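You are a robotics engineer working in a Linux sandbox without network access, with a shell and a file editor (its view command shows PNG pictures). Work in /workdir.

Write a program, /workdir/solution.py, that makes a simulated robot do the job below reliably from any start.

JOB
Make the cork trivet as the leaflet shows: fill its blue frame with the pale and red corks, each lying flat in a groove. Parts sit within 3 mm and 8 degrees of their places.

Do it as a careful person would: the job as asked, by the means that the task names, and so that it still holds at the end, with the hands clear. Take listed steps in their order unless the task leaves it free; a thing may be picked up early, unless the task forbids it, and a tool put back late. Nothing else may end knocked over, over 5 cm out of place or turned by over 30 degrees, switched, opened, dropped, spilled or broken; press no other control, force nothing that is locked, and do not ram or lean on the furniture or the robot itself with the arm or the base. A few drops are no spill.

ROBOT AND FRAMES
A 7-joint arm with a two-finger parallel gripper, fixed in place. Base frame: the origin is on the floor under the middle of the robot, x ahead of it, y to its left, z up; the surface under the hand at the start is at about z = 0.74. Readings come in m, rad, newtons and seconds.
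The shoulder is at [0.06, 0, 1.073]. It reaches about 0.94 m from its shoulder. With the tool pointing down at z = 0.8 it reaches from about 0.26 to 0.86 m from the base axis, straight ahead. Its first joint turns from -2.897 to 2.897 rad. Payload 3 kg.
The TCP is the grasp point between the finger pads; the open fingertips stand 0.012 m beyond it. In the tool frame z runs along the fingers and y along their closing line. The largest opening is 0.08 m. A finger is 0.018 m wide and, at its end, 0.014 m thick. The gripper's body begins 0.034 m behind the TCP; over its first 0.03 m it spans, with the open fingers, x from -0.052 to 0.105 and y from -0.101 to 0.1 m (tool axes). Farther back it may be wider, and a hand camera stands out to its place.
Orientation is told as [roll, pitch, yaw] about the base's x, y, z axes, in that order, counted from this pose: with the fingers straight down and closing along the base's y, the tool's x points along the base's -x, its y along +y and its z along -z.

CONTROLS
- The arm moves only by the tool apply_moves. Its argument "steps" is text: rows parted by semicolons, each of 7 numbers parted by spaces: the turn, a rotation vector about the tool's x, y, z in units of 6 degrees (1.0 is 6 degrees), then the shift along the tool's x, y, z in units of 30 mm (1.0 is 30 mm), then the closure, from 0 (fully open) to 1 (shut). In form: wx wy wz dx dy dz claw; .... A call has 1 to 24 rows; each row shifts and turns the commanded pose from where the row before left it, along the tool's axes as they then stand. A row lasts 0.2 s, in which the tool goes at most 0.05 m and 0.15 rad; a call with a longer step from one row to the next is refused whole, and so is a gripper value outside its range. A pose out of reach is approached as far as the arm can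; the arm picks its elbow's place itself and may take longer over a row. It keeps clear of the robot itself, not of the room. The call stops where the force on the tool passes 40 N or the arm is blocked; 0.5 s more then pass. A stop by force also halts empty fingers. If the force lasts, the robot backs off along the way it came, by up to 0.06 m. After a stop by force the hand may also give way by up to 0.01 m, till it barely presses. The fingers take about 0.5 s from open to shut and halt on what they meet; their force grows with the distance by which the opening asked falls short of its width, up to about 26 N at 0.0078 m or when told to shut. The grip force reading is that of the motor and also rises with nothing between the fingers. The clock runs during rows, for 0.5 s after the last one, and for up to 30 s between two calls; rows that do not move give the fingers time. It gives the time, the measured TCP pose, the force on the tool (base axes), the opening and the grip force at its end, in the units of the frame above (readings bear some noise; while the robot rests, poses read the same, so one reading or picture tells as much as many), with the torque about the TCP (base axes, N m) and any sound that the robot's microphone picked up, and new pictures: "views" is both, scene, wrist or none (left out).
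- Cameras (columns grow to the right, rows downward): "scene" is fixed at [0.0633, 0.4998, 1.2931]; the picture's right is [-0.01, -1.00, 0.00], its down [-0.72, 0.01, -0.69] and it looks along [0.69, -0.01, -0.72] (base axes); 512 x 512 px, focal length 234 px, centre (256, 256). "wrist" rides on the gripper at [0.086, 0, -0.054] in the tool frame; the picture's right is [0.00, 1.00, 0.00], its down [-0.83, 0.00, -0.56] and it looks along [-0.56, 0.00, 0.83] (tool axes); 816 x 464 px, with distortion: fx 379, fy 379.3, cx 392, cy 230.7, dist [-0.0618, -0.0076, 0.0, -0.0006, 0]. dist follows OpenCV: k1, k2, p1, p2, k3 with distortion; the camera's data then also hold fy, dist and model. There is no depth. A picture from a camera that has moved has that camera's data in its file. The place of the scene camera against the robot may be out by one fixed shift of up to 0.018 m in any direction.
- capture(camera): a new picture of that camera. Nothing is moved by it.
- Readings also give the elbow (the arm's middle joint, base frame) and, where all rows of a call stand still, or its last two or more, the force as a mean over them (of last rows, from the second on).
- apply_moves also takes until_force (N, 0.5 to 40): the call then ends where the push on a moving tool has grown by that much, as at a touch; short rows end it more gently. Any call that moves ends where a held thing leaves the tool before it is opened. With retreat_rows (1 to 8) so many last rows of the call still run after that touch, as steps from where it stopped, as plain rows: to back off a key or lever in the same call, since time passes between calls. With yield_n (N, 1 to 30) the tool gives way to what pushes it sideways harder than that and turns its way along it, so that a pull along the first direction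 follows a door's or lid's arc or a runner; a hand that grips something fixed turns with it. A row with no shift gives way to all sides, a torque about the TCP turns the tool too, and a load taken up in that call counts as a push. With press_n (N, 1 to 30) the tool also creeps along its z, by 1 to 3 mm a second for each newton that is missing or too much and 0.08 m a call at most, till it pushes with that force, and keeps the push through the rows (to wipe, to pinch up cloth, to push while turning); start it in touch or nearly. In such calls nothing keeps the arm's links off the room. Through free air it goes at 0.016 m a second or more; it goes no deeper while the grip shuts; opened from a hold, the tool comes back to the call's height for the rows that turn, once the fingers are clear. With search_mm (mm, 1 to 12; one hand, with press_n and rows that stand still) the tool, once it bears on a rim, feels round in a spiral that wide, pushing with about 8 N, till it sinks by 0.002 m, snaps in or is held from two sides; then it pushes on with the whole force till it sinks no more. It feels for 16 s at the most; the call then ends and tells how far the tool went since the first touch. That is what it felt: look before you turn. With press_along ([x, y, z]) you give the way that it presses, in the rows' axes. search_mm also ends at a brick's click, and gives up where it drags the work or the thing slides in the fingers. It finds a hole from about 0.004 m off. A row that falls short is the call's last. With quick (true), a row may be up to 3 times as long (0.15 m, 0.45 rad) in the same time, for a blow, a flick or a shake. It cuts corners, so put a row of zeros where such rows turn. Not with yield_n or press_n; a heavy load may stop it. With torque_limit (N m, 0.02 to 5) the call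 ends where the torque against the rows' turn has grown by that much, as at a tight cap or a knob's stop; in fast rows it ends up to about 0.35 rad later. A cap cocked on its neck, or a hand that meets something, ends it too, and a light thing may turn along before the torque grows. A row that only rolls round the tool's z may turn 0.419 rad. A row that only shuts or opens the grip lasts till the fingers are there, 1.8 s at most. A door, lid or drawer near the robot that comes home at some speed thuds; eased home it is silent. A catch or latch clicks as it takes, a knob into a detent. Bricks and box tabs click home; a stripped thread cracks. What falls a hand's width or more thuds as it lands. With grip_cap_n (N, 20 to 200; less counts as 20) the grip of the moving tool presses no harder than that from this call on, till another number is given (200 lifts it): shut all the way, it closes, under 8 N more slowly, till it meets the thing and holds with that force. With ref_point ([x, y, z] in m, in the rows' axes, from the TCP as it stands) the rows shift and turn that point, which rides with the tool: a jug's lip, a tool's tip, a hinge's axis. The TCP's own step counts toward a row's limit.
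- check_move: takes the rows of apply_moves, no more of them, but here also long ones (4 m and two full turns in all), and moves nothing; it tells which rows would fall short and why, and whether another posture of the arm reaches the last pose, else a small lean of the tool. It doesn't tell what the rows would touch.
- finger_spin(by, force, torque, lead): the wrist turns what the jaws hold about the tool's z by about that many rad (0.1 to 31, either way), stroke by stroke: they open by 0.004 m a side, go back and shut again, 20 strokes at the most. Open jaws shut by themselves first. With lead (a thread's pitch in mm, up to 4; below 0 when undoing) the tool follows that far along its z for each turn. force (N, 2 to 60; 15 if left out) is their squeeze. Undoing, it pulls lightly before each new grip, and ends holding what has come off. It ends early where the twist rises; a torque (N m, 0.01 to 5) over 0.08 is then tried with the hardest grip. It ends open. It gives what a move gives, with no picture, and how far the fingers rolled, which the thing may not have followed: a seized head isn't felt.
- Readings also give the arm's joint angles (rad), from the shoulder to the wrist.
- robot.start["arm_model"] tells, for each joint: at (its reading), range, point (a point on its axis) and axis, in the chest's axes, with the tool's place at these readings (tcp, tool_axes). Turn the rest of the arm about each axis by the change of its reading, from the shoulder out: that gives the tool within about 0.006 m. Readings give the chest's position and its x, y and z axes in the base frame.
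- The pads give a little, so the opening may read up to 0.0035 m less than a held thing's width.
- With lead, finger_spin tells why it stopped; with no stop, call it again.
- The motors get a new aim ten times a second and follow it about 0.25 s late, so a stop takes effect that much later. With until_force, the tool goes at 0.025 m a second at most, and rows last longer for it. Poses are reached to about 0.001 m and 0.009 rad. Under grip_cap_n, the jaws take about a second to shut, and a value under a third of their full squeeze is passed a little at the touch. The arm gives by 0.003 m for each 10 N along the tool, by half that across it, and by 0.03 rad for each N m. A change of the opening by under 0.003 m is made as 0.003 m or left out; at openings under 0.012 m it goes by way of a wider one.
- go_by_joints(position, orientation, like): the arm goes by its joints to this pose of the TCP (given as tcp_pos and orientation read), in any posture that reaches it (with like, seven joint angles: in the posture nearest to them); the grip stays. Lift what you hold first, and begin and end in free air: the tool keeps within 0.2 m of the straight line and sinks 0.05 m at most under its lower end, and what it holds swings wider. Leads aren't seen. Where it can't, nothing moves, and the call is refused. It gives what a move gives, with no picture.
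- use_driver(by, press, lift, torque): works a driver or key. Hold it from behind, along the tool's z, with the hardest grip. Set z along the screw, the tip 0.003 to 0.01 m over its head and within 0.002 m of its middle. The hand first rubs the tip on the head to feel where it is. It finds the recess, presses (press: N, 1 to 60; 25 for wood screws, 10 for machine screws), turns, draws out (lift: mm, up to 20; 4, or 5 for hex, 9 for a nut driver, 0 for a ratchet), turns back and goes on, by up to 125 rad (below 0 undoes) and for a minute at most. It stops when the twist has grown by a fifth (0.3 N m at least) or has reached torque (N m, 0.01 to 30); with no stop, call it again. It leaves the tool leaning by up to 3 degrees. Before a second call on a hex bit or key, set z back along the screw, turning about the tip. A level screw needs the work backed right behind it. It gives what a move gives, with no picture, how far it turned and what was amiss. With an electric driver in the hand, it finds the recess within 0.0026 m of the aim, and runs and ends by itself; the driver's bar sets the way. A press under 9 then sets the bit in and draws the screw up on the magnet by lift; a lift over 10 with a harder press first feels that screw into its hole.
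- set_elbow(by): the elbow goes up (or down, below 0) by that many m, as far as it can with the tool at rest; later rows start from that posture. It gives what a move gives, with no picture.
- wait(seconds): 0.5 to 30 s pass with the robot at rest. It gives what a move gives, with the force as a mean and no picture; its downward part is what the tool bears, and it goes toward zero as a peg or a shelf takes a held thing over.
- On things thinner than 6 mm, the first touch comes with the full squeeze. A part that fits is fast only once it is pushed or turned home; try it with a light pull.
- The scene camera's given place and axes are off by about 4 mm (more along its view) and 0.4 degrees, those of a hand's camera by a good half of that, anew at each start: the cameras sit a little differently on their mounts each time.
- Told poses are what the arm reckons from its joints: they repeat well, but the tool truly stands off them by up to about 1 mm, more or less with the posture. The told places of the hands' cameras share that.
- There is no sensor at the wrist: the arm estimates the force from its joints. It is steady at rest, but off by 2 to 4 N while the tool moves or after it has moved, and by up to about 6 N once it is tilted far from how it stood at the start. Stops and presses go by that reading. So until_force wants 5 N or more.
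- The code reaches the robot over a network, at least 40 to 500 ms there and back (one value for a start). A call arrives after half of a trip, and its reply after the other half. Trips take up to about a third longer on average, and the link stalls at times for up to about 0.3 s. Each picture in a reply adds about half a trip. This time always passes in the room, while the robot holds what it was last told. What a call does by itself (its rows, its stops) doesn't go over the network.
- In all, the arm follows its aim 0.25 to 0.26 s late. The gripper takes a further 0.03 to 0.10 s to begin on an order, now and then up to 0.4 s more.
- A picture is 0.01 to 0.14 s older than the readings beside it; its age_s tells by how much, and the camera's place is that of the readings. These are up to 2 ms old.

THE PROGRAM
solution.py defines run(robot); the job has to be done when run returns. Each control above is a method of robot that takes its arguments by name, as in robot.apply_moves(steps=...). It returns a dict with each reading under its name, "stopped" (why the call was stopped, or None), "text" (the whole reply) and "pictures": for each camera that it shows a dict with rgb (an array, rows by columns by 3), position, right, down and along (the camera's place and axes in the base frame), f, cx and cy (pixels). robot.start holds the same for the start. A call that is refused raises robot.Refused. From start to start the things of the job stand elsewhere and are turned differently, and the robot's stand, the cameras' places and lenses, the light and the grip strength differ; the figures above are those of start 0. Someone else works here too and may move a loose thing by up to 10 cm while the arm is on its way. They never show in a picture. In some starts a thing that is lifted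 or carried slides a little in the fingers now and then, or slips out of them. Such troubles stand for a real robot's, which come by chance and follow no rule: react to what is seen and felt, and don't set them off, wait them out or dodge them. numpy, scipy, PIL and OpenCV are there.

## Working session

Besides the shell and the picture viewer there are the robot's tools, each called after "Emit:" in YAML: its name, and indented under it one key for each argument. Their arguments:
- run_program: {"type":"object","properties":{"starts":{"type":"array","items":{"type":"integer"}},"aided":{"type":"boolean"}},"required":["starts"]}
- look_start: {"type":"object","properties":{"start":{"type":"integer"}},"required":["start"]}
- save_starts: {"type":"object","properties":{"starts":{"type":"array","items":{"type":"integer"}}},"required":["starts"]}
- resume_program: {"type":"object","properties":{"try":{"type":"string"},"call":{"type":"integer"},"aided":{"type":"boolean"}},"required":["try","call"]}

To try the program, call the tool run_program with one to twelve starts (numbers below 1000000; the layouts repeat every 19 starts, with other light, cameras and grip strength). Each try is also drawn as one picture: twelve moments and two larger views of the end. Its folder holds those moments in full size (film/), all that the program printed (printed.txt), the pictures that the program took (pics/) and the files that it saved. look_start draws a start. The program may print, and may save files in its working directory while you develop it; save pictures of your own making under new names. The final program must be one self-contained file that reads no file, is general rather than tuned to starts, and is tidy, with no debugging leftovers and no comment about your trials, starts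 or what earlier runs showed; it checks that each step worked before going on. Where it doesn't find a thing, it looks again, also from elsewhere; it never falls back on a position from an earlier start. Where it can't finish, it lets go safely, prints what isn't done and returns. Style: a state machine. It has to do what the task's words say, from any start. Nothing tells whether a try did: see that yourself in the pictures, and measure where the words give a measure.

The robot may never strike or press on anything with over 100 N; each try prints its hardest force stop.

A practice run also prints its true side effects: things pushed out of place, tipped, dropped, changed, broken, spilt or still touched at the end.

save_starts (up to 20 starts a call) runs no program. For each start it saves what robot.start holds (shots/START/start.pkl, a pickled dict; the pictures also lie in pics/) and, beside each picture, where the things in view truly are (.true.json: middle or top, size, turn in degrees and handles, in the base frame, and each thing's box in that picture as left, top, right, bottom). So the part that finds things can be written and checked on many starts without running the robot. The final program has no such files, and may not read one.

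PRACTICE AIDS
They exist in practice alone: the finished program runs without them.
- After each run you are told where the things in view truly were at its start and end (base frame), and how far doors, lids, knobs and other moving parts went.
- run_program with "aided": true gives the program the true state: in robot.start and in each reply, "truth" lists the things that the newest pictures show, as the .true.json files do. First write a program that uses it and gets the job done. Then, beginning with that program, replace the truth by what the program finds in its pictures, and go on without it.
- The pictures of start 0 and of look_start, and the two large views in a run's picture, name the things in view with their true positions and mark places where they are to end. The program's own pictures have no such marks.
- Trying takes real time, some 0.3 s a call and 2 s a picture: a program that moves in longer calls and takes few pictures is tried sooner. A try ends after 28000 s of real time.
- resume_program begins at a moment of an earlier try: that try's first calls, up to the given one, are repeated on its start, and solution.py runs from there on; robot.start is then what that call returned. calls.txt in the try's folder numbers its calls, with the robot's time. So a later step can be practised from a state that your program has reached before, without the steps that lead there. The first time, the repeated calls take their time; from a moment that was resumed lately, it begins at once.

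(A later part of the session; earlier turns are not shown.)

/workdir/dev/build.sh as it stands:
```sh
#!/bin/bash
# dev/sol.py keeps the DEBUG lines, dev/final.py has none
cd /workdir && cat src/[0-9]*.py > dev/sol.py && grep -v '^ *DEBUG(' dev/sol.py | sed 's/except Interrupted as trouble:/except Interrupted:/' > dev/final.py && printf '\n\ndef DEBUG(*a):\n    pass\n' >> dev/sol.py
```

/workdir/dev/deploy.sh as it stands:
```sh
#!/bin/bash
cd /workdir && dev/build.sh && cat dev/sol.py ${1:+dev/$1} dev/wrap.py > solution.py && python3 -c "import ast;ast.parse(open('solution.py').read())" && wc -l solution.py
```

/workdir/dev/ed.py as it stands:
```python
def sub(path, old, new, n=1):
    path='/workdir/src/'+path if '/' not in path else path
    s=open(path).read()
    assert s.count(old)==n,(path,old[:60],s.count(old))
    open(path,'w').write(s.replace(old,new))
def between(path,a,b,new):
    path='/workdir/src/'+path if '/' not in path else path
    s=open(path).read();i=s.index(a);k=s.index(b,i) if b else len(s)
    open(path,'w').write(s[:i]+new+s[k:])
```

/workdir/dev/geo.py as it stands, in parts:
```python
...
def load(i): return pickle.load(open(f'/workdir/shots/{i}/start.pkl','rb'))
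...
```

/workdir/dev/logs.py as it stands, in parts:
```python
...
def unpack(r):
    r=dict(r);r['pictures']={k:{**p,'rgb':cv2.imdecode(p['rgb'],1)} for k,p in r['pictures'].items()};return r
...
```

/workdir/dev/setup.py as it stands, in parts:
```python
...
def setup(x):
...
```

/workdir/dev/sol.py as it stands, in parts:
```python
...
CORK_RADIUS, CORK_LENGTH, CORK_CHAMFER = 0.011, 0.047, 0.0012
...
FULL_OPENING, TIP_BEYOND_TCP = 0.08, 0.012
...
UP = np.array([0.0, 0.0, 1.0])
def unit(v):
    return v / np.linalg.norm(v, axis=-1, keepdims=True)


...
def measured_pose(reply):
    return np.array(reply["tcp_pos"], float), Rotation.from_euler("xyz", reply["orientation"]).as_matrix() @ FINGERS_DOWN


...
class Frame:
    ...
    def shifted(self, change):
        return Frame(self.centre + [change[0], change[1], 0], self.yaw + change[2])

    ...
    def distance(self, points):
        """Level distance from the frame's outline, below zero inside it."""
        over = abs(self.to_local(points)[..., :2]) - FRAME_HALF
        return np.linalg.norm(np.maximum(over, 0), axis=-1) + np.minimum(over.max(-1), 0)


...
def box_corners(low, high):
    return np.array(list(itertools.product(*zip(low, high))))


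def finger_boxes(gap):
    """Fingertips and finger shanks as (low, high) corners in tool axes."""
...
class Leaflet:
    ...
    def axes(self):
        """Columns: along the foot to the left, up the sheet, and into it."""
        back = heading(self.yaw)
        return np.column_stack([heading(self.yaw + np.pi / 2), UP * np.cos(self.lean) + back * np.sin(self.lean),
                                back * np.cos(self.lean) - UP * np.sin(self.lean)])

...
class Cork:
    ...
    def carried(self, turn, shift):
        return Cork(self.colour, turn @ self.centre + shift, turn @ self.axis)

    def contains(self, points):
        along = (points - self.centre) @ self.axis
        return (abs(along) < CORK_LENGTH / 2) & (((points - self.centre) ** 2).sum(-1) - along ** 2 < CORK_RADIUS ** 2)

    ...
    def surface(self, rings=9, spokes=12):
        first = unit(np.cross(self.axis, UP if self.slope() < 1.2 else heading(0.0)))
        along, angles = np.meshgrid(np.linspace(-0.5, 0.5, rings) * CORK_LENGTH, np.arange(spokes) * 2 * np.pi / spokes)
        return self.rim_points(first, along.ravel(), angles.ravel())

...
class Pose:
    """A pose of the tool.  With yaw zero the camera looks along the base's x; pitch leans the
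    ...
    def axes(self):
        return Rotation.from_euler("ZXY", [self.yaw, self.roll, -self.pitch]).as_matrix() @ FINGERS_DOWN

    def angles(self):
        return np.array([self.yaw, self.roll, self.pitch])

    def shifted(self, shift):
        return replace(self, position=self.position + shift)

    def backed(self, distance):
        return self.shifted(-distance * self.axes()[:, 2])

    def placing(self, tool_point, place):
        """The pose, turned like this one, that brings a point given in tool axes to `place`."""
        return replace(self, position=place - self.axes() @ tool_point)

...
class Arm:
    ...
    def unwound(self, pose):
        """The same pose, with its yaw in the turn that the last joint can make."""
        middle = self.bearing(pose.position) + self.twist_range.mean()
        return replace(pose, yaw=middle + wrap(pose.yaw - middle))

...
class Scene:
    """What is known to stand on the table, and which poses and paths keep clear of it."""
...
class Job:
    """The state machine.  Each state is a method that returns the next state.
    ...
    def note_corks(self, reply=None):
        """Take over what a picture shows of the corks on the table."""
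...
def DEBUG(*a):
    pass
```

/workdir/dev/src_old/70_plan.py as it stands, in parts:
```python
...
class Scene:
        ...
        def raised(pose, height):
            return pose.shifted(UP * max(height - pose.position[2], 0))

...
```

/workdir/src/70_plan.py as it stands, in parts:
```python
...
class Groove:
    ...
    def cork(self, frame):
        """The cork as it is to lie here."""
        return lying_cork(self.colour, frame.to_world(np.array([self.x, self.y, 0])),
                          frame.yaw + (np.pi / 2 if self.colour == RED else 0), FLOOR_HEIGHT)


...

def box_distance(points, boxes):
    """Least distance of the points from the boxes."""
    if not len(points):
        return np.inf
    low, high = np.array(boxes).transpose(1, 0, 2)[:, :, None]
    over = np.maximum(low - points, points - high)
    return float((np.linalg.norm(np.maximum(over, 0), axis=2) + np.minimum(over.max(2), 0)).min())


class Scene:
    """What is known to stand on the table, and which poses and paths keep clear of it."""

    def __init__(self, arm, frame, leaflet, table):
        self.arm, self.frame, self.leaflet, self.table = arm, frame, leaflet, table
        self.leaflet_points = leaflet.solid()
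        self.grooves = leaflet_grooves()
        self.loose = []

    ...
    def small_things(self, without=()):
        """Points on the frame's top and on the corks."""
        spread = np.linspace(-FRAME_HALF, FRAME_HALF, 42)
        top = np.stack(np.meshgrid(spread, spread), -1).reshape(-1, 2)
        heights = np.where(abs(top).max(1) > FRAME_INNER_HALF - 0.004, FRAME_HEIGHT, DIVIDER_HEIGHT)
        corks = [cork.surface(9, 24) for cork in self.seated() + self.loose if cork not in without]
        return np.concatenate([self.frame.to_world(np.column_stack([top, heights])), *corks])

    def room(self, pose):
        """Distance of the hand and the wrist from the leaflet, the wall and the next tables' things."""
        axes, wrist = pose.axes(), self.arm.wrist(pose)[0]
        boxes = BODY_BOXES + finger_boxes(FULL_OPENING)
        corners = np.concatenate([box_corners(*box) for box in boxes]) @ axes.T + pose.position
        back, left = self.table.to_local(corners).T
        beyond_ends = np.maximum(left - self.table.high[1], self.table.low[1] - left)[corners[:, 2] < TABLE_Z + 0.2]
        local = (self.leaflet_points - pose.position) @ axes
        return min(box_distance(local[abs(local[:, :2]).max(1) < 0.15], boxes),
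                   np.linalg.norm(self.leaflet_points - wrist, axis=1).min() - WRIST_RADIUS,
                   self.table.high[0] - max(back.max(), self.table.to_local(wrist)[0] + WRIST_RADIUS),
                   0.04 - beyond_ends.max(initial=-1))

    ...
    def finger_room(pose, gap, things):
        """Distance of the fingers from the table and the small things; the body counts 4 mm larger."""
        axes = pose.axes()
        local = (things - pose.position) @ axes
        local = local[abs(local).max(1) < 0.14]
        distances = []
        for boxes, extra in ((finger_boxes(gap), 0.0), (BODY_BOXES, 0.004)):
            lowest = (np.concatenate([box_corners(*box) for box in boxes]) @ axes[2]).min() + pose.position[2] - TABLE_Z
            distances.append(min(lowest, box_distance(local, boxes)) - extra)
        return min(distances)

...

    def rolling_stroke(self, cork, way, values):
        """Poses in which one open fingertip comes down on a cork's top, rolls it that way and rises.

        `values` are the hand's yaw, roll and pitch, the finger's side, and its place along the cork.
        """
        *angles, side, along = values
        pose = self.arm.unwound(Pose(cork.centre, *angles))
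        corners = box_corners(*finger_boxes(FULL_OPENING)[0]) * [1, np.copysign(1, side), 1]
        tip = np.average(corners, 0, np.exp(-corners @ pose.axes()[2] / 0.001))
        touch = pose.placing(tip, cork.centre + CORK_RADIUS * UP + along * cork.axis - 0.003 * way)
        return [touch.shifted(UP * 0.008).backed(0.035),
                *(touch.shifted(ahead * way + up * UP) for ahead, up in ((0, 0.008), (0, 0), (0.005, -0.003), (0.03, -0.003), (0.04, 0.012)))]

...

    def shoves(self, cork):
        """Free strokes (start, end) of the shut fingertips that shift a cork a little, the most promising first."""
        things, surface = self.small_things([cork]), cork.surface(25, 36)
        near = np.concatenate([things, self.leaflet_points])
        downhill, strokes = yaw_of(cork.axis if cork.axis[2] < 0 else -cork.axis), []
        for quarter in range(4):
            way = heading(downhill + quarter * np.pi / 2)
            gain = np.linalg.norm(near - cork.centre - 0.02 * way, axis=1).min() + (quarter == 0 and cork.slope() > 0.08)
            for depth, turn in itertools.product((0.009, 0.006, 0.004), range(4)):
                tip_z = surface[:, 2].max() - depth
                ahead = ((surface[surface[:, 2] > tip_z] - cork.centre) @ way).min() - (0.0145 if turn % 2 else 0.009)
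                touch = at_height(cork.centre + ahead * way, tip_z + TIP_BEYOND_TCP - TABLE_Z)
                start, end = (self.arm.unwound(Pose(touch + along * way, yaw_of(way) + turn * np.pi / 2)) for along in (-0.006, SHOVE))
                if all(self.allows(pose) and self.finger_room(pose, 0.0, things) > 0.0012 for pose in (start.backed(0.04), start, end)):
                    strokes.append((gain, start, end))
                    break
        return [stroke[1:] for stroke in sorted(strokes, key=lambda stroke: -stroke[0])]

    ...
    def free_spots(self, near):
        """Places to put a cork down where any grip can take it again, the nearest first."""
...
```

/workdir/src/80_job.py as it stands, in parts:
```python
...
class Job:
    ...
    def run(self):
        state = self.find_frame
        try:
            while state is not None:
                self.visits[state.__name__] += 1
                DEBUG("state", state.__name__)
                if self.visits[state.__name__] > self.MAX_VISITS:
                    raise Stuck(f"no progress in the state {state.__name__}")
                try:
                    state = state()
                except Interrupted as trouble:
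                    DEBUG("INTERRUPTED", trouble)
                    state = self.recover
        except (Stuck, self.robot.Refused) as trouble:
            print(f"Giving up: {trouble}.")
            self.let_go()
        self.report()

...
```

View /workdir/my/a.png

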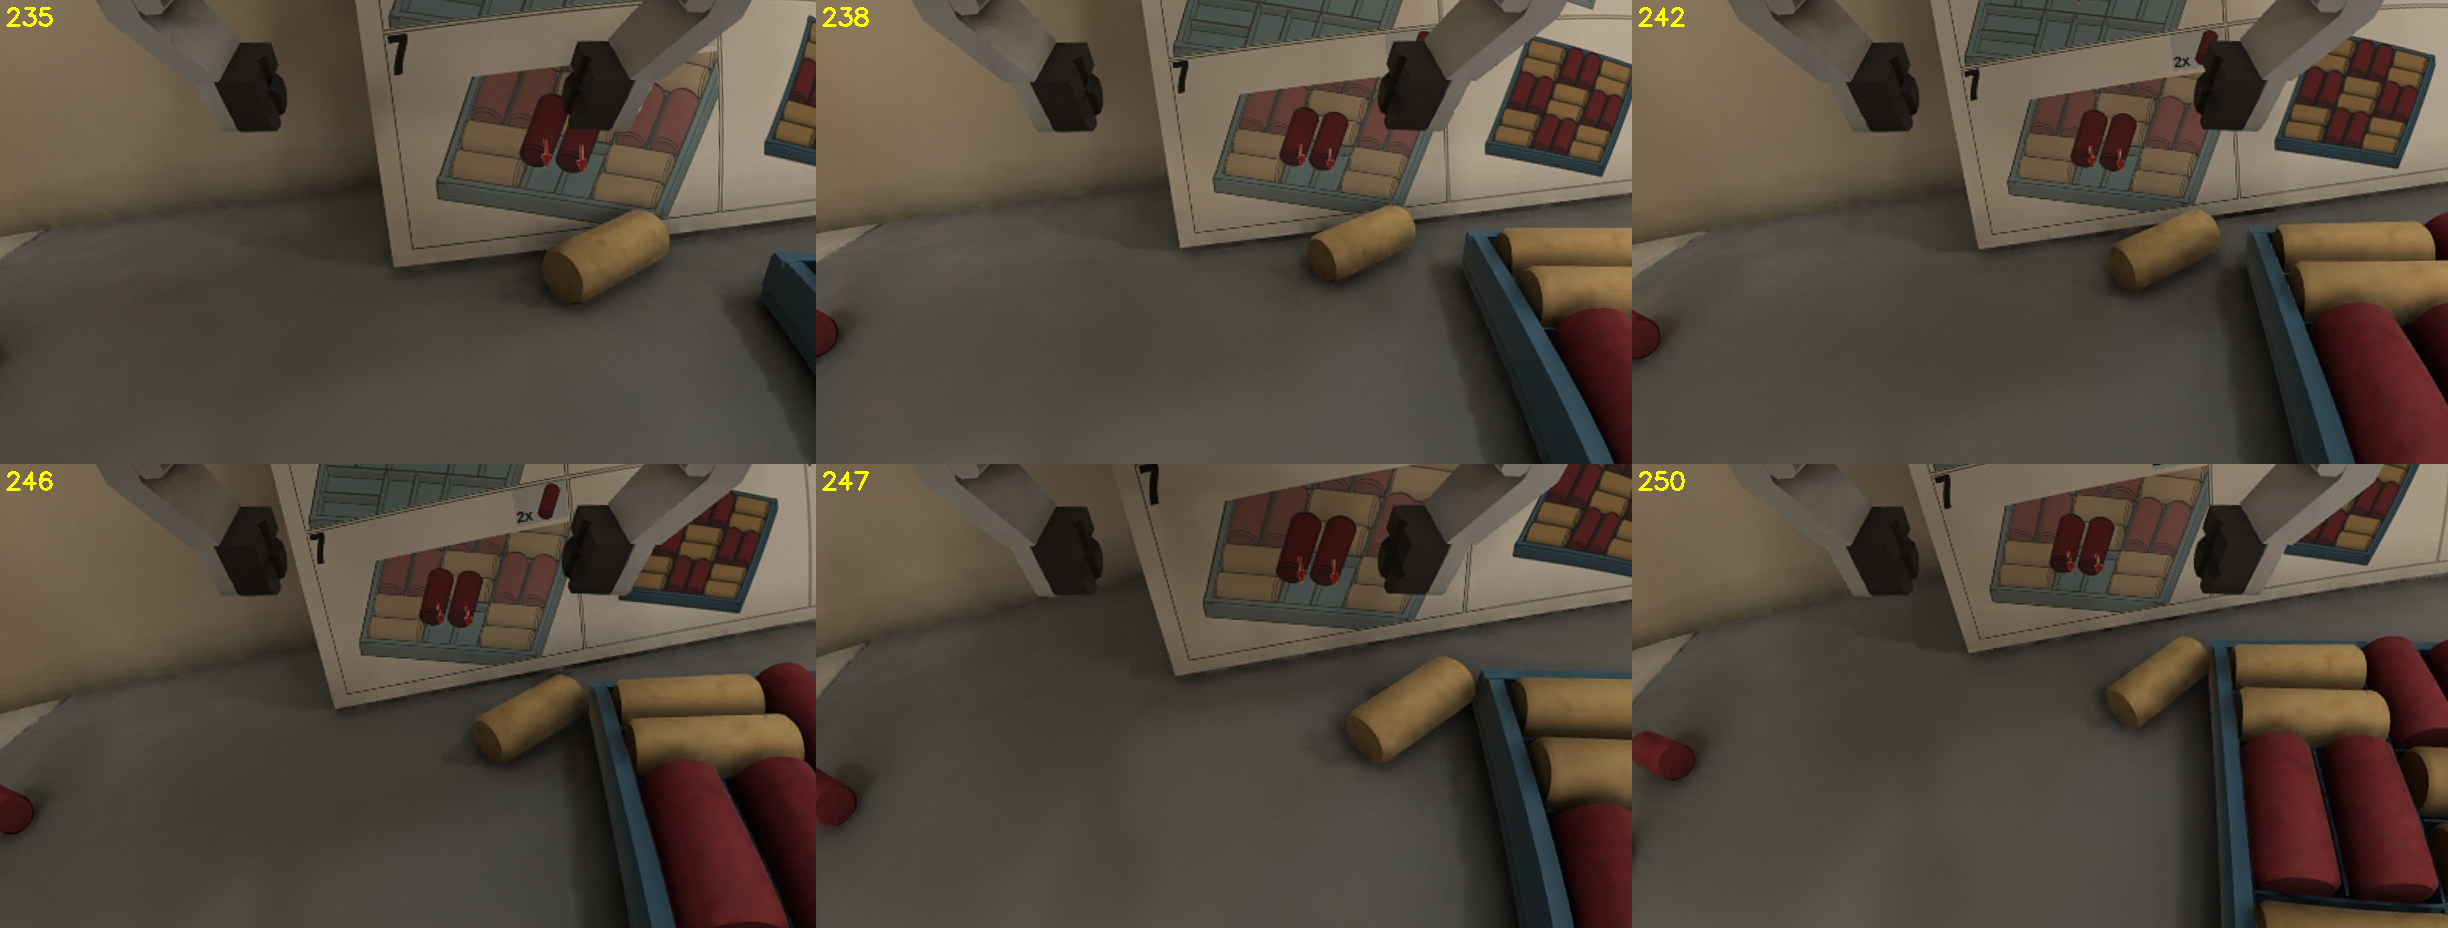

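```bash
cd /workdir; ls dev; cat dev/setup.py; cat dev/ed.py; sed -n 1,110p src/50_corks.py; sed -n 1,60p src/30_frame.py; cat runs/017_start28/calls.txt | tail -5
```

```text
build.sh
corks.pkl
deploy.sh
ed.py
faults1.py
faults2.py
final.py
fitframe.py
geo.py
held.pkl
leaf.py
logs.py
odd.sh
setup.py
sol.py
src_old
survey.pkl
t_aim.py
t_block.py
t_corks.py
t_events.py
t_far.py
t_far2.py
t_hang.py
t_held.py
t_held2.py
t_held3.py
t_held4.py
t_insp.py
t_mv.py
t_plan.py
t_seat.py
t_side.py
t_survey.py
t_x.py
t_zoom.py
test_far.py
wrap.py
"""Rebuild camera/scene of a logged run (cached)."""
from logs import *
import sol as S, os
class Replay:
    class Refused(Exception): pass
    class End(Exception): pass
    def __init__(self,L,strict=True): self.L=L;self.i=0;self.start=unpack(L[0][2]);self.strict=strict
    def __getattr__(self,name):
        def call(**kw):
            self.i+=1
            if self.i>=len(self.L): raise Replay.End('end of log')
            if self.strict and self.L[self.i][1]!=kw: raise Replay.End(f'differs at {self.i}')
            return unpack(self.L[self.i][2])
        return call
def setup(x):
    L=loadlog(x);c=rundir(x)+'/setup.pkl'
    if not os.path.exists(c):
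        S.print=lambda *a:None
        rb=Replay(L,False);j=S.Job(rb);st=j.find_frame
        while j.scene is None: j.visits[st.__name__]+=1;st=st()
        pickle.dump((j.camera,j.scene.frame,j.scene.leaflet,j.scene.table),open(c,'wb'));del S.print
    cam,f,lf,tb=pickle.load(open(c,'rb'))
    j=S.Job(Replay(L,False));j.camera=cam;j.scene=S.Scene(j.arm,f,lf,tb)
    return L,j
def tcorks(r): return [t for t in r.get('truth',[]) if 'cork' in t['name']]
def draw(v,corks,col=(0,255,0)):
    im=(v.rgb*1.3).clip(0,255).astype('uint8')[...,::-1].copy()
    for c in corks:
        for p in S.cork_outline(v,c)[1]: cv2.circle(im,tuple(np.rint(p).astype(int).tolist()),1,col,-1)
    return np.ascontiguousarray(im[::-1,::-1])
def sub(path, old, new, n=1):
    path='/workdir/src/'+path if '/' not in path else path
    s=open(path).read()
    assert s.count(old)==n,(path,old[:60],s.count(old))
    open(path,'w').write(s.replace(old,new))
def between(path,a,b,new):
    path='/workdir/src/'+path if '/' not in path else path
    s=open(path).read();i=s.index(a);k=s.index(b,i) if b else len(s)
    open(path,'w').write(s[:i]+new+s[k:])
# ---------------------------------------------------------------------------------- the corks

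@dataclass(eq=False)
class Cork:
    colour: str
    centre: np.ndarray
    axis: np.ndarray
    trust: float = 0.0

    def height(self):
        return self.centre[2] - TABLE_Z

    def slope(self):
        return float(np.arcsin(min(abs(self.axis[2]), 1.0)))

    def raised(self):
        """Whether it does anything else than lie on the table."""
        return self.height() > CORK_RADIUS + 0.0035

    def propped(self):
        """Whether it lies too high and too steep to be flat in a groove."""
        return self.slope() > 0.09 and self.height() > FLOOR_HEIGHT + CORK_RADIUS + 0.0025

    def carried(self, turn, shift):
        return Cork(self.colour, turn @ self.centre + shift, turn @ self.axis)

    def contains(self, points):
        along = (points - self.centre) @ self.axis
        return (abs(along) < CORK_LENGTH / 2) & (((points - self.centre) ** 2).sum(-1) - along ** 2 < CORK_RADIUS ** 2)

    def overlaps(self, other):
        cores = [cork.centre + np.linspace(-1, 1, 7)[:, None] * (CORK_LENGTH / 2 - CORK_RADIUS) * cork.axis for cork in (self, other)]
        return np.linalg.norm(cores[0][:, None] - cores[1], axis=2).min() < 1.5 * CORK_RADIUS

    def rim_points(self, first, along, angles):
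        """Points on the mantle; `first` is the direction of angle zero."""
        second = np.cross(self.axis, first)
        return (self.centre + along[:, None] * self.axis
                + CORK_RADIUS * (np.cos(angles)[:, None] * first + np.sin(angles)[:, None] * second))

    def surface(self, rings=9, spokes=12):
        first = unit(np.cross(self.axis, UP if self.slope() < 1.2 else heading(0.0)))
        along, angles = np.meshgrid(np.linspace(-0.5, 0.5, rings) * CORK_LENGTH, np.arange(spokes) * 2 * np.pi / spokes)
        return self.rim_points(first, along.ravel(), angles.ravel())

    def hull(self, margin=0.0):
        """The rims of its ends, set out by a margin."""
        rims = self.surface(2, 24) - self.centre
        ends = np.outer(rims @ self.axis, self.axis)
        return self.centre + rims + margin * (unit(ends) + unit(rims - ends))

    def silhouette(self, eye, count=12):
        """Points of the outline as seen from `eye`, and the outline's direction at each."""
        lengthwise = (eye - self.centre) @ self.axis
        sideways = eye - self.centre - lengthwise * self.axis + 1e-9
        grazing = np.arccos(min(CORK_RADIUS / np.linalg.norm(sideways), 0.99))
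        spread = np.linspace(-0.9, 0.9, count)
        along, angles = [spread * CORK_LENGTH / 2] * 2, [np.full(count, grazing), np.full(count, -grazing)]
        for end in (-1, 1):
            face_shows = end * lengthwise > CORK_LENGTH / 2
            along.append(np.full(count, end * CORK_LENGTH / 2))
            angles.append(np.pi + spread * (np.pi - grazing) * 0.9 if face_shows else spread * grazing * 0.9)
        along, angles = np.concatenate(along), np.concatenate(angles)
        points = self.rim_points(unit(sideways), along, angles)
        directions = np.cross(self.axis, points - self.centre) / CORK_RADIUS
        directions[:2 * count] = self.axis
        endways = abs(unit(np.cross(directions, points - eye)) @ self.axis) > np.sqrt(0.5)
        inward = np.where(endways[:, None], np.cross(self.axis, directions), -np.sign(along)[:, None] * self.axis)
        return points + CORK_CHAMFER * inward, directions


def lying_cork(colour, point, yaw, base=0.0):
    return Cork(colour, at_height(point, base + CORK_RADIUS), heading(yaw))


def cork_outline(view, cork, count=12):
    points, directions = cork.silhouette(view.origin, count)
    pixels = view.project(points)
    normals = unit((view.project(points + 0.0005 * directions) - pixels)[:, ::-1] * [-1, 1] + 1e-9)
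    outward = ((pixels - view.project(cork.centre)) * normals).sum(1)
    return points, pixels, normals * np.where(outward < 0, -1, 1)[:, None]


def cork_marks(view, cork, shifts, turns, reach, above):
    """Offsets of the edges found along a cork's outline, how each way of moving it changes them, and which were sought."""
    points, pixels, normals = cork_outline(view, cork)
    in_sight = view.shows(pixels, 4) & (points[:, 2] > TABLE_Z + above)
    offsets, good = find_edges(view, cork.colour, pixels, normals, reach)
    motions = [np.broadcast_to(shift, points.shape) for shift in shifts] + [np.cross(turn, points - cork.centre) for turn in turns]
    slopes = np.column_stack([((view.project(points + 0.01 * motion) - pixels) * normals).sum(1) / 0.01 for motion in motions])
    return offsets[good & in_sight], slopes[good & in_sight], in_sight


def fit_cork(views, cork, shifts, turns, reaches=(6, 4, 2, 2), above=-np.inf):
    """Fit a cork's outline in the views, as far as it lies higher than `above` over the table.

    Rows of `shifts` and `turns` are the ways in which it is free, each as long as is likely.
    Returns the cork, the share of its outline in sight that agrees, and the share in sight.
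    """
    shifts, turns = np.reshape(shifts, (-1, 3)), np.reshape(turns, (-1, 3))
    guess, amounts = cork, np.zeros(len(shifts) + len(turns))
    for reach in (*reaches, None):
        offsets, slopes, in_sight = map(np.concatenate, zip(*(cork_marks(view, cork, shifts, turns, reach or 2, above) for view in views)))
        if reach is None or len(offsets) < 6:
            return cork, float((abs(offsets) < 1.5).sum() / max(in_sight.sum(), 12)), float(in_sight.mean())
        change = np.zeros_like(amounts)
        for scale in (reach, reach / 2, reach / 3, reach / 3):
            weighted = slopes.T / (1 + ((offsets - slopes @ change) / scale) ** 2)
            change = np.linalg.solve(weighted @ slopes + np.eye(len(amounts)), weighted @ offsets - amounts)
        amounts = amounts + change
# --------------------------------------------------------------------------------- the frame

@dataclass
class Frame:
    """The frame's place.  Pale grooves run along its x axis, red ones along its y axis."""
    centre: np.ndarray
    yaw: float

    def to_world(self, local):
        return local @ about_z(self.yaw).T + self.centre

    def to_local(self, points):
        return (points - self.centre) @ about_z(self.yaw)

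    def shifted(self, change):
        return Frame(self.centre + [change[0], change[1], 0], self.yaw + change[2])

    def offset(self, other):
        """How far the other frame's corners stand from this one's at most."""
        return np.linalg.norm(other.centre - self.centre) + abs(other.yaw - self.yaw) * FRAME_HALF * np.sqrt(2)

    def distance(self, points):
        """Level distance from the frame's outline, below zero inside it."""
        over = abs(self.to_local(points)[..., :2]) - FRAME_HALF
        return np.linalg.norm(np.maximum(over, 0), axis=-1) + np.minimum(over.max(-1), 0)


def frame_relief(local):
    """Height of the empty frame over places given in its own axes."""
    cell = np.clip(np.rint(local / CELL_PITCH), -1, 1)
    x, y = np.moveaxis(abs(local - cell * CELL_PITCH), -1, 0)
    across = np.where(cell.sum(-1) % 2 == 0, y, x)
    on_divider = (across < 0.0011) | (np.maximum(x, y) > CELL_PITCH / 2 - 0.0011)
    rim = abs(local).max(-1)
    return np.select([rim > FRAME_HALF, rim > FRAME_INNER_HALF, on_divider], [0.0, FRAME_HEIGHT, DIVIDER_HEIGHT], FLOOR_HEIGHT)


def spot_frames(view, around, half):
    """Frames that blue patches of the right size and shape suggest, the best first."""
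    step = 0.003
    grid = grid_on_plane(at_height(around, FRAME_HEIGHT * 0.7), 0.0, half, half, step)
    colours, in_sight = view.plan(grid)
    blue = (looks(BLUE, colours) & in_sight).astype(np.uint8)
    blue = cv2.morphologyEx(blue, cv2.MORPH_CLOSE, np.ones((3, 3), np.uint8))
    spots = []
    for outline in cv2.findContours(blue, cv2.RETR_EXTERNAL, cv2.CHAIN_APPROX_SIMPLE)[0]:
        (column, row), sides, turn = cv2.minAreaRect(outline)
        sides = np.array(sides) * step
        if sides.min() > 0.05 and 0.12 < sides.max() < 0.24:
            misfit = abs(sides - 2 * FRAME_HALF).sum() + 0.2 * (1 - cv2.contourArea(cv2.convexHull(outline)) * step ** 2 / sides.prod())
            spots.append((misfit, Frame(at_height(grid[0, 0] + [column * step, row * step, 0], 0), np.radians(turn))))
    return sorted(spots, key=lambda spot: spot[0])


def line_samples(view, frame, local, along, across):
    """Pixels of points on lines of the frame, with the picture's normals to those lines."""
    pixels = view.project(frame.to_world(local))
    tangents = view.project(frame.to_world(local + 0.001 * along)) - pixels
    outward = view.project(frame.to_world(local + 0.001 * across)) - pixels
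    normals = unit(tangents[:, ::-1] * [-1, 1] + 1e-9)
246 617.7 s apply_moves
247 649.1 s apply_moves
248 651.1 s apply_moves
249 653.1 s apply_moves
250 654.2 s apply_moves
```

```bash
cd /workdir; cp -r src dev/src_bak1; cat > /tmp/e1.py <<'EOF'
import sys; sys.path.insert(0,'dev')
from ed import *
between('70_plan.py','def box_distance','class Scene','''def box_distance(points, boxes, most=0.025):
    """Least distance of the points from the boxes, but no more than `most`."""
    low, high = np.array(boxes).transpose(1, 0, 2)[:, :, None]
    points = points[(points[:, 2] > low[..., 2].min() - most) & (points[:, 2] < high[..., 2].max() + most)]
    points = points[((points > low.min(0) - most) & (points < high.max(0) + most)).all(1)]
    over = np.maximum(low - points, points - high)
    return float((np.linalg.norm(np.maximum(over, 0), axis=2) + np.minimum(over.max(2), 0)).min(initial=most))


''')
sub('70_plan.py','''        local = (self.leaflet_points - pose.position) @ axes
        return min(box_distance(local[abs(local[:, :2]).max(1) < 0.15], boxes),
''','''        return min(box_distance((self.leaflet_points - pose.position) @ axes, boxes),
''')
sub('70_plan.py','''        local = local[abs(local).max(1) < 0.14]
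''','')
between('70_plan.py','    def rolling_stroke','    def shoves','''    def stroke_way(self, cork, spot):
        """The way, across a cork or else along it, that leads towards a spot and is not barred."""
        things, across = np.concatenate([self.small_things([cork]), self.leaflet_points]), unit(np.cross(UP, cork.axis))

        def promise(way):
            moved = cork.carried(np.eye(3), 0.012 * way)
            barred = moved.contains(things).any() or self.frame.distance(moved.surface()).min() < 0
            return way @ unit(spot - cork.centre) + 0.3 * abs(way @ across) - 3 * barred

        return max((across, -across, cork.axis, -cork.axis), key=promise)

    def rolling_stroke(self, cork, way, values):
        """Poses in which one open fingertip comes down on a cork's top, rolls or draws it that way, and rises.

        `values` are the hand's yaw, roll and pitch, the finger's side, and its place along the cork.
        """
        *angles, side, along = values
        pose = self.arm.unwound(Pose(cork.centre, *angles))
        corners = box_corners(*finger_boxes(FULL_OPENING)[0]) * [1, np.copysign(1, side), 1]
        tip = np.average(corners, 0, np.exp(-corners @ pose.axes()[2] / 0.001))
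        touch = pose.placing(tip, cork.centre + CORK_RADIUS * UP + along * cork.axis - 0.003 * way)
        course = ((0, 0.008), (0, 0), (0.005, -0.003), (0.03, -0.003), (0.04, 0.012))
        return [touch.shifted(UP * 0.008).backed(0.035), *(touch.shifted(ahead * way + up * UP) for ahead, up in course)]

    def best_rolling_stroke(self, cork, dice):
        """The stroke with most leeway that brings a cork towards free ground, found by refining random ones; or None."""
        spots = self.free_spots(cork.centre)
        if cork.raised() or not spots:
            return None
        way, things = self.stroke_way(cork, spots[0]), self.small_things([cork])
        things = things[np.linalg.norm(things - cork.centre, axis=1) < 0.2]
        yaw_now = self.arm.pose().yaw
        low, high = np.array([yaw_now - 3.5, -0.25, -0.9, -1, -0.014]), np.array([yaw_now + 3.5, 0.25, 0.5, 1, 0.014])

        def worth(values):
            stroke = self.rolling_stroke(cork, way, values)
            leeway = self.leeway(stroke, FULL_OPENING, things)
            return (5 * min(leeway, 0.002) + min(leeway, 0.01) - 0.3 * abs(values[4])
                    - 0.002 * (abs(values[2]) + abs(stroke[0].yaw - yaw_now)))

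        found = sorted(dice.uniform(low, high, (1200, 5)), key=worth)[-6:]
        for spread in np.geomspace(1.0, 0.1, 9):
            changes = spread * dice.normal(size=(15, 5)) * [0.2, 0.07, 0.12, 0, 0.005]
            found = [max([values, *np.clip(values + changes, low, high)], key=worth) for values in found]
        stroke = self.rolling_stroke(cork, way, max(found, key=worth))
        return stroke if self.leeway(stroke, FULL_OPENING, things) > -0.001 else None

''')
EOF
python3 /tmp/e1.py; dev/build.sh; cat > dev/t_roll.py <<'EOF'
from setup import *
import time,cProfile,pstats
L,j=setup('017_start28');sc=j.scene
for g in sc.grooves[:15]: g.filled=True
for i in (235,242,246,250):
    r=unpack(L[i][2]);j.arm.reply=r;j.arm.aim=S.measured_pose(r);sc.loose=[];j.note_corks(r)
    c=[c for c in sc.loose if c.colour=='pale'][0]
    spot=sc.free_spots(c.centre)[0]
    t=time.process_time()
    pr=cProfile.Profile() if i==250 else None
    if pr: pr.enable()
    st=sc.best_rolling_stroke(c,j.dice)
    if pr: pr.disable();pstats.Stats(pr).sort_stats('cumtime').print_stats(14)
    print(i,c.centre.round(4),c.axis.round(2),spot.round(3),sc.stroke_way(c,spot).round(2),st and (np.degrees(st[0].angles()).round(),sc.leeway(st,.08,sc.small_things([c]))),time.process_time()-t)
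print(len(sc.leaflet_points))
EOF
cd dev; python3 t_roll.py
```

```text
235 [0.5624 0.4979 0.751 ] [-0.96  0.28  0.  ] [0.463 0.447 0.751] [-0.28 -0.96  0.  ] (array([ 31., -12.,  22.]), 0.004883695687162599) 15.263576419
242 [0.5571 0.4782 0.751 ] [-0.96  0.28  0.  ] [0.463 0.447 0.751] [-0.28 -0.96  0.  ] (array([46., 11., 23.]), 0.01083653700312821) 15.843532403999998
246 [0.5515 0.465  0.751 ] [-0.96  0.28  0.  ] [0.463 0.447 0.751] [-0.96  0.28  0.  ] (array([53., 13.,  0.]), 0.010059564930510072) 14.160452669000001
         4158022 function calls (4058008 primitive calls) in 16.238 seconds

   Ordered by: cumulative time
   List reduced from 179 to 14 due to restriction <14>

   ncalls  tottime  percall  cumtime  percall filename:lineno(function)
        1    0.002    0.002   16.237   16.237 /workdir/dev/sol.py:1237(best_rolling_stroke)
     2070    0.016    0.000   16.201    0.008 /workdir/dev/sol.py:1247(worth)
     2071    0.026    0.000   15.556    0.008 /workdir/dev/sol.py:1186(leeway)
    34482    4.420    0.000   10.621    0.000 /workdir/dev/sol.py:1089(box_distance)
150514/68146    0.047    0.000   10.011    0.000 {built-in method builtins.sorted}
    13419    0.016    0.000    7.694    0.001 /workdir/dev/sol.py:1190(<genexpr>)
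    11502    0.621    0.000    7.678    0.001 /workdir/dev/sol.py:1141(finger_room)
    13391    0.020    0.000    7.263    0.001 /workdir/dev/sol.py:1192(<genexpr>)
    11478    0.617    0.000    7.243    0.001 /workdir/dev/sol.py:1129(room)
11534/6314    0.008    0.000    6.222    0.001 {built-in method builtins.max}
   377030    6.031    0.000    6.031    0.000 {method 'reduce' of 'numpy.ufunc' objects}
   126407    0.061    0.000    3.134    0.000 {method 'max' of 'numpy.ndarray' objects}


250 [0.549  0.4601 0.751 ] [-0.99  0.17  0.  ] [0.463 0.447 0.751] [-0.99  0.17  0.  ] (array([44., 13.,  3.]), 0.010306884472621108) 16.129715546999996
1805
```

```bash
cd /workdir; cat > /tmp/e2.py <<'EOF'
import sys; sys.path.insert(0,'dev')
from ed import *
between('70_plan.py','def box_distance','class Scene','''def box_distance(points, boxes, most=0.025):
    """Least distance of the points from the boxes, but no more than `most`."""
    low, high = np.array(boxes).transpose(1, 0, 2)[..., None]
    points = points.T.copy()
    points = points.compress(((points > low.min(0) - most) & (points < high.max(0) + most)).all(0), axis=1)
    over = np.maximum(low - points, points - high)
    return float((np.linalg.norm(np.maximum(over, 0), axis=1) + np.minimum(over.max(1), 0)).min(initial=most))


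''')
between('70_plan.py','        found = sorted(dice.uniform','    def shoves','''        stroke, leeway = None, -0.001
        for _ in range(8):
            values = max(dice.uniform(low, high, (150, 5)), key=worth)
            for spread in np.geomspace(1.0, 0.1, 9):
                changes = spread * dice.normal(size=(15, 5)) * [0.2, 0.07, 0.12, 0, 0.005]
                values = max([values, *np.clip(values + changes, low, high)], key=worth)
            found = self.rolling_stroke(cork, way, values)
            if self.leeway(found, FULL_OPENING, things) > leeway:
                stroke, leeway = found, self.leeway(found, FULL_OPENING, things)
            if leeway > 0.002:
                break
        return stroke

''')
EOF
python3 /tmp/e2.py; dev/build.sh; cd dev; python3 t_roll.py; grep -n "def box_corners" -A8 sol.py; grep -n "def finger_boxes" -A12 sol.py
```

```text
235 [0.5624 0.4979 0.751 ] [-0.96  0.28  0.  ] [0.463 0.447 0.751] [-0.28 -0.96  0.  ] (array([229.,   3., -47.]), 0.007829195973230804) 0.880747798
242 [0.5571 0.4782 0.751 ] [-0.96  0.28  0.  ] [0.463 0.447 0.751] [-0.28 -0.96  0.  ] (array([224.,   2., -43.]), 0.010211840461035291) 0.8477114020000001
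246 [0.5515 0.465  0.751 ] [-0.96  0.28  0.  ] [0.463 0.447 0.751] [-0.96  0.28  0.  ] (array([56.,  7.,  0.]), 0.010087590402384959) 0.8278832179999998
         599045 function calls (595619 primitive calls) in 1.092 seconds

   Ordered by: cumulative time
   List reduced from 180 to 14 due to restriction <14>

   ncalls  tottime  percall  cumtime  percall filename:lineno(function)
        1    0.001    0.001    1.092    1.092 /workdir/dev/sol.py:1237(best_rolling_stroke)
  1673/23    0.001    0.000    1.069    0.046 {built-in method builtins.max}
      294    0.002    0.000    1.067    0.004 /workdir/dev/sol.py:1247(worth)
      296    0.002    0.000    0.999    0.003 /workdir/dev/sol.py:1186(leeway)
     1939    0.002    0.000    0.513    0.000 /workdir/dev/sol.py:1192(<genexpr>)
     1662    0.080    0.000    0.510    0.000 /workdir/dev/sol.py:1129(room)
     1946    0.002    0.000    0.407    0.000 /workdir/dev/sol.py:1190(<genexpr>)
     1668    0.084    0.000    0.405    0.000 /workdir/dev/sol.py:1141(finger_room)
     4998    0.162    0.000    0.346    0.000 /workdir/dev/sol.py:1089(box_distance)
    44660    0.131    0.000    0.131    0.000 {method 'reduce' of 'numpy.ufunc' objects}
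    36925    0.051    0.000    0.128    0.000 /workdir/dev/sol.py:354(box_corners)
     3438    0.034    0.000    0.122    0.000 /workdir/dev/sol.py:965(wrist)
     7653    0.096    0.000    0.122    0.000 /workdir/dev/sol.py:902(axes)


250 [0.549  0.4601 0.751 ] [-0.99  0.17  0.  ] [0.463 0.447 0.751] [-0.99  0.17  0.  ] (array([47.,  6.,  1.]), 0.010803809553481671) 1.100761517
1805
354:def box_corners(low, high):
355-    return np.array(list(itertools.product(*zip(low, high))))
356-
357-
358-def finger_boxes(gap):
359-    """Fingertips and finger shanks as (low, high) corners in tool axes."""
360-    boxes = []
361-    for side in (-1, 1):
362-        for half_width, inner, outer, low, high in ((0.009, 0.0, 0.0145, -0.006, TIP_BEYOND_TCP),
358:def finger_boxes(gap):
359-    """Fingertips and finger shanks as (low, high) corners in tool axes."""
360-    boxes = []
361-    for side in (-1, 1):
362-        for half_width, inner, outer, low, high in ((0.009, 0.0, 0.0145, -0.006, TIP_BEYOND_TCP),
363-                                                    (0.0105, 0.004, 0.020, -0.018, -0.006),
364-                                                    (0.0105, 0.004, 0.027, -0.036, -0.018)):
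365-            near, far = sorted((side * (gap / 2 + inner), side * (gap / 2 + outer)))
366-            boxes.append(((-half_width, near, low), (half_width, far, high)))
367-    return boxes
368-
369-
370-class HandCamera:
```

```bash
cd /workdir; cat > /tmp/e3.py <<'EOF'
import sys; sys.path.insert(0,'dev')
from ed import *
between('70_plan.py','        stroke, leeway = None, -0.001','    def shoves','''        found = sorted(dice.uniform(low, high, (1200, 5)), key=worth)[-6:]
        for spread in np.geomspace(1.0, 0.1, 9):
            changes = spread * dice.normal(size=(15, 5)) * [0.2, 0.07, 0.12, 0, 0.005]
            found = [max([values, *np.clip(values + changes, low, high)], key=worth) for values in found]
        stroke = self.rolling_stroke(cork, way, max(found, key=worth))
        return stroke if self.leeway(stroke, FULL_OPENING, things) > -0.001 else None

''')
EOF
python3 /tmp/e3.py; dev/build.sh; cd dev; cat > mk_resume.py <<'EOF'
from setup import *
import base64,io
x=sys.argv[1]
L,j=setup(x)
blob=pickle.dumps((j.camera,j.scene.frame,j.scene.leaflet,j.scene.table),protocol=2)
open('resume.py','w').write(f'''

def run(robot):
    import pickle, base64, io
    class U(pickle.Unpickler):
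        def find_class(self, module, name):
            return globals()[name] if module == "sol" else super().find_class(module, name)
    cam, f, lf, tb = U(io.BytesIO(base64.b64decode({base64.b64encode(blob)!r}))).load()
    robot.start.setdefault("arm_model", {L[0][2]["arm_model"]!r})
    job = Job(robot)
    job.camera, job.scene, job.in_doubt = cam, Scene(job.arm, f, lf, tb), True
    job.find_frame = job.choose
    job.run()
''')
print(len(blob))
EOF
python3 mk_resume.py 017_start28; cd ..; dev/deploy.sh resume.py; grep -n "class HandCamera" -A22 dev/sol.py
```

```text
1452
1909 solution.py
370:class HandCamera:
371-    """The hand camera's true mount and colour cast, measured on the frame and the table."""
372-
373-    def __init__(self, reply):
374-        told = View(reply["pictures"]["wrist"])
375-        tcp, axes = measured_pose(reply)
376-        self.offset = (told.origin - tcp) @ axes
377-        self.axes = Rotation.from_matrix(told.axes @ axes).as_matrix()
378-        self.correction = np.zeros(6)
379-        self.white = np.ones(3)
380-
381-    def place(self, view, reply, correction):
382-        tcp, axes = measured_pose(reply)
383-        view.origin = tcp + axes @ (self.offset + correction[:3])
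384-        view.axes = Rotation.from_rotvec(correction[3:]).as_matrix() @ self.axes @ axes.T
385-        return view
386-
387-    def view(self, reply):
388-        view = self.place(View(reply["pictures"]["wrist"], self.white), reply, self.correction)
389-        tcp, axes = measured_pose(reply)
390-        for low, high in finger_boxes(reply["finger_gap"]):
391-            view.hide(box_corners(np.subtract(low, 0.001), np.add(high, 0.001)) @ axes.T + tcp)
392-        return view
```

Emit:
resume_program:
  try: "017_start28"
  call: 250
  aided: true

```text
start 28: the program ran to its end; ended at 763 s after 42 calls; force stops 0; side effects: none; picture: runs/018_start28/film.png
truly, at the start (base frame, m): trivet frame middle [0.547, 0.337, 0.75], turned -59.0 degrees; pale cork middle [0.721, 0.287, 0.751], turned 30.0 degrees; pale cork middle [0.603, 0.192, 0.751], turned 53.0 degrees; pale cork middle [0.435, 0.551, 0.751], turned -98.0 degrees; pale cork middle [0.683, 0.128, 0.751], turned -108.0 degrees; pale cork middle [0.504, 0.521, 0.751], turned -137.0 degrees; pale cork middle [0.717, 0.171, 0.751], turned 37.0 degrees; pale cork middle [0.888, 0.217, 0.751], turned 51.0 degrees; pale cork middle [0.736, 0.078, 0.751], turned -108.0 degrees; pale cork middle [0.823, 0.094, 0.751], turned 24.0 degrees; pale cork middle [0.4, 0.513, 0.751], turned -140.0 degrees; red cork middle [0.338, 0.559, 0.751], turned 95.0 degrees; red cork middle [0.406, 0.411, 0.751], turned -137.0 degrees; red cork middle [0.671, 0.245, 0.751], turned 52.0 degrees; red cork middle [0.469, 0.485, 0.751], turned 38.0 degrees; red cork middle [0.343, 0.668, 0.751], turned 23.0 degrees
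truly, at the end (base frame, m): trivet frame middle [0.547, 0.337, 0.75], turned -59.0 degrees; pale cork middle [0.576, 0.414, 0.758], turned -150.0 degrees; pale cork middle [0.554, 0.401, 0.758], turned 31.0 degrees; pale cork middle [0.487, 0.362, 0.758], turned -149.0 degrees; pale cork middle [0.608, 0.312, 0.758], turned 31.0 degrees; pale cork middle [0.466, 0.349, 0.758], turned -150.0 degrees; pale cork middle [0.629, 0.325, 0.758], turned -81.0 degrees; pale cork middle [0.541, 0.273, 0.758], turned 31.0 degrees; pale cork middle [0.536, 0.33, 0.758], turned -149.0 degrees; pale cork middle [0.559, 0.344, 0.758], turned 31.0 degrees; pale cork middle [0.519, 0.26, 0.758], turned -149.0 degrees; red cork middle [0.567, 0.304, 0.758], turned -80.0 degrees; red cork middle [0.528, 0.371, 0.758], turned 121.0 degrees; red cork middle [0.599, 0.352, 0.758], turned -77.0 degrees; red cork middle [0.585, 0.375, 0.758], turned 121.0 degrees; red cork middle [0.496, 0.321, 0.758], turned -79.0 degrees
[42] All corks lie in their grooves. | calls 42 cpu 22
```

```bash
cd /workdir; grep -v "groove" runs/018_start28/trace.txt | head -50
```

```text
[0] state choose
[0] state inspect
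[3] inspect 3 [-0.3 -0.   0. ] 0.04
[3] stray pale True 0.85 (array([0.5483, 0.4597, 0.7524]), 2)
[3] stray pale False 0.0 None
[3] stray red True 0.0 None
[3] state choose
[3] state roll
[4] roll [0.5487 0.4607 0.751 ] [88.  4.  0.] 9.5
[7] state choose
[7] state roll
[8] roll [0.5323 0.4656 0.751 ] [89.  5.  0.] 16.1
[11] state choose
[11] state approach
[12] grip ends pale [0.5165 0.4699 0.751 ] [80.  0. 12.] moved [-0.1  0.   0. ] 6.4 7.9
[12] state grasp
[15] gap 0.0462
[16] state carry
[17] state aim
[17] aim (array([ 0.5, -0.2, -0.9]), np.float64(0.0))
[17] frame [1.7 0.5 0. ] -0.07 False
[17] state lay
[18] lay 6 stopped in row 8: the force on the tool changed by as much as was asked; the commanded pose now lies on the row's line, as far along as the tool got 0.8 [-0.6  0.2 -0.2]
[20] state check
[20] frame [1.4 0.4 0. ] -0.02 False
[20] check 0.97 19.5 0.1
[20] state choose
[20] state approach
[21] grip ends red [0.2891 0.6258 0.751 ] [61.  0.  0.] moved [ 2.9 -2.1  0. ] 6.5 14.5
[21] state grasp
[24] gap 0.0462
[25] state carry
[26] state aim
[26] aim (array([ 0.5, -0.2, -0.1]), np.float64(0.1))
[26] frame [0.5 0.1 0. ] 0.06 False
[26] state lay
[27] lay 7 None 7.3 [-0.3 -0.2 -0.5]
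[29] state check
[29] frame [0.5 0.2 0. ] 0.0 False
[29] check 1.0 19.3 0.1
[29] state choose
[29] state approach
[30] grip ends red [0.3437 0.6672 0.751 ] [24.  0.  0.] moved [-0.2 -0.4  0. ] 6.5 14.5
[30] state grasp
[33] gap 0.0465
[34] state carry
[35] state aim
[35] aim (array([ 0.4, -0.3, -1.2]), np.float64(0.2))
[35] frame [0.2 0.  0. ] 0.11 False
[35] state lay
```

View /workdir/runs/018_start28/film.png

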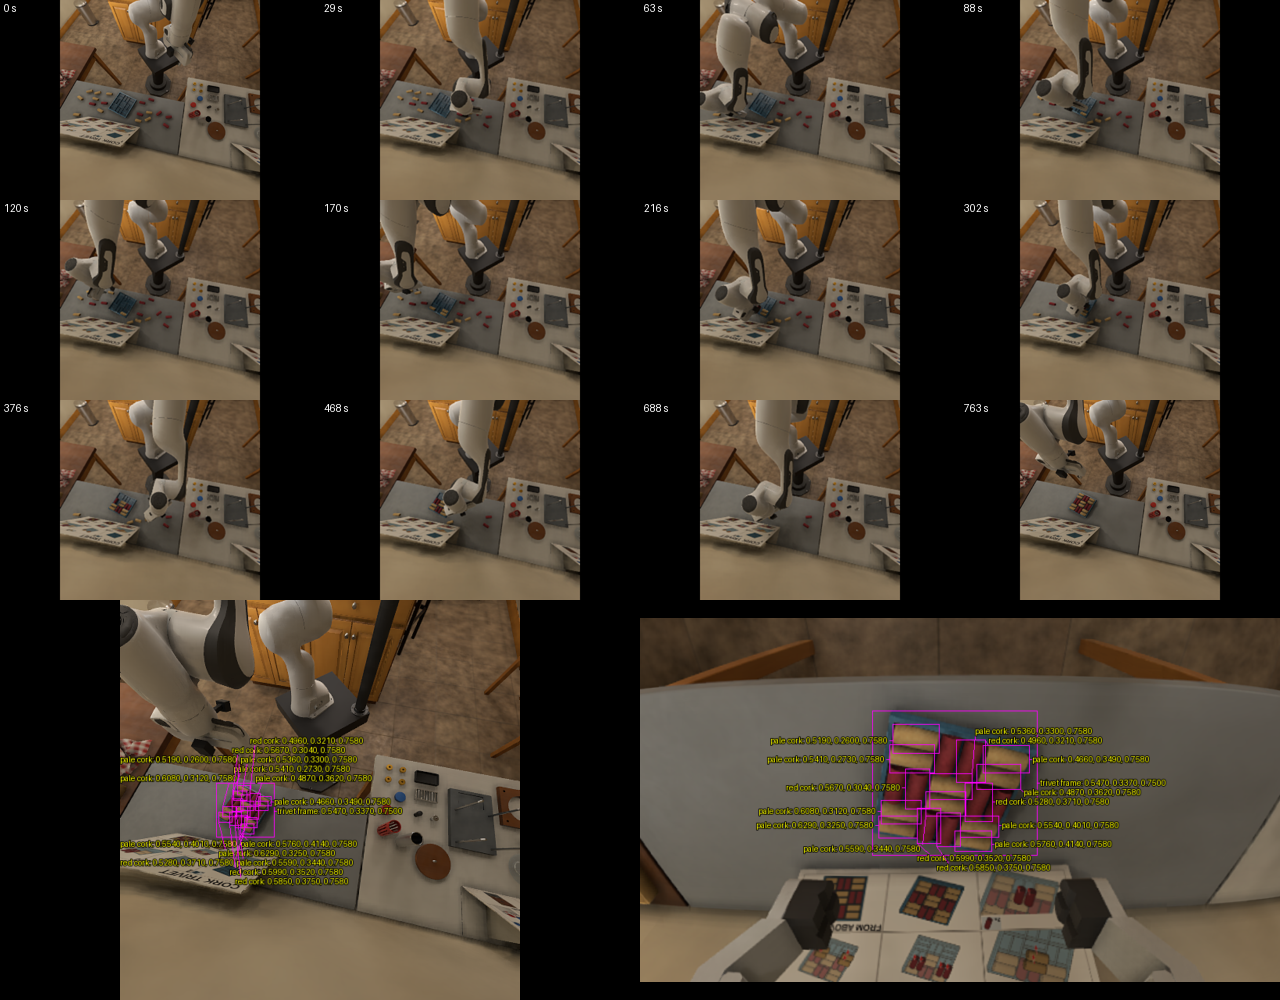

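```bash
cd /workdir; cat > /tmp/e4.py <<'EOF'
import sys; sys.path.insert(0,'dev')
from ed import *
sub('80_job.py','''                except Interrupted as trouble:
                    DEBUG("INTERRUPTED", trouble)
                    state = self.recover
''','''                except (Interrupted, ValueError, cv2.error) as trouble:
                    print(f"Recovering from trouble in the state {state.__name__}: {trouble}.")
                    DEBUG("INTERRUPTED", type(trouble), __import__("traceback").format_exc() if not isinstance(trouble, Interrupted) else "")
                    state = self.recover if self.scene else self.find_frame
''')
EOF
python3 /tmp/e4.py; sed -i 's/^MODE = .*/MODE = "frame cork"/' dev/faults2.py; dev/deploy.sh faults2.py; cat dev/odd.sh
```

```text
1973 solution.py
#!/bin/bash
# unusual lines of a trace
for d in /workdir/runs/$1*; do echo "== $(basename $d)"; python3 - $d <<'PY'
import sys,re
L=open(sys.argv[1]+'/trace.txt').read().split('\n');out=[];g=[]
for l in L:
    if re.search(r'state (choose|approach|grasp|carry|aim|lay|check|find_frame|find_leaflet|measure|finish)$',l): continue
    if m:=re.search(r'\] groove (\d+) (\w+) ([\d.]+) ([\d.]+) ([\d.]+) (\w+)',l):
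        f,h,p=float(m[3]),float(m[4]),float(m[5])
        if not ((m[2]=='True' and f>.7 and h<20.3 and p<4.5 and m[6]=='False') or (m[2]=='False' and f<.3 and m[6]=='True')): out.append(l)
        continue
    if m:=re.search(r'\] check ([\d.]+) ([\d.]+) ([\d.]+)',l):
        if float(m[1])>.75 and float(m[2])<21 and float(m[3])<4.5: continue
    if re.search(r'\] lay .*[-\[ ][012]\.\d? *\]$|\] gap 0.021|\] spots \[[^,]*\(0.0[01]\d*\)\]|calibration 0.[1-4]|corks Counter\(..pale.: 10, .red.: 8',l): continue
    if re.search(r'\] frame .*False$|\] gap 0.0(46|20)|\] lay \d None|\] stray \w+ False 0.0',l): continue
    if m:=re.search(r'\] grip (ends|sides).*moved \[(.*)\]',l):
        if max(abs(float(x)) for x in m[2].split())<3: continue
    if m:=re.search(r'\] aim \(array\(\[(.*)\]\), (?:np.float64\()?([\d.]+)',l):
        if max(abs(float(x)) for x in m[1].split(','))<2 and float(m[2])<3: continue
    out.append(re.sub(r'stopped in row \d+: the force on the tool changed.*got','TOUCH',l).replace('np.float64','')[:170])
print('\n'.join(out).strip())
PY
done
```

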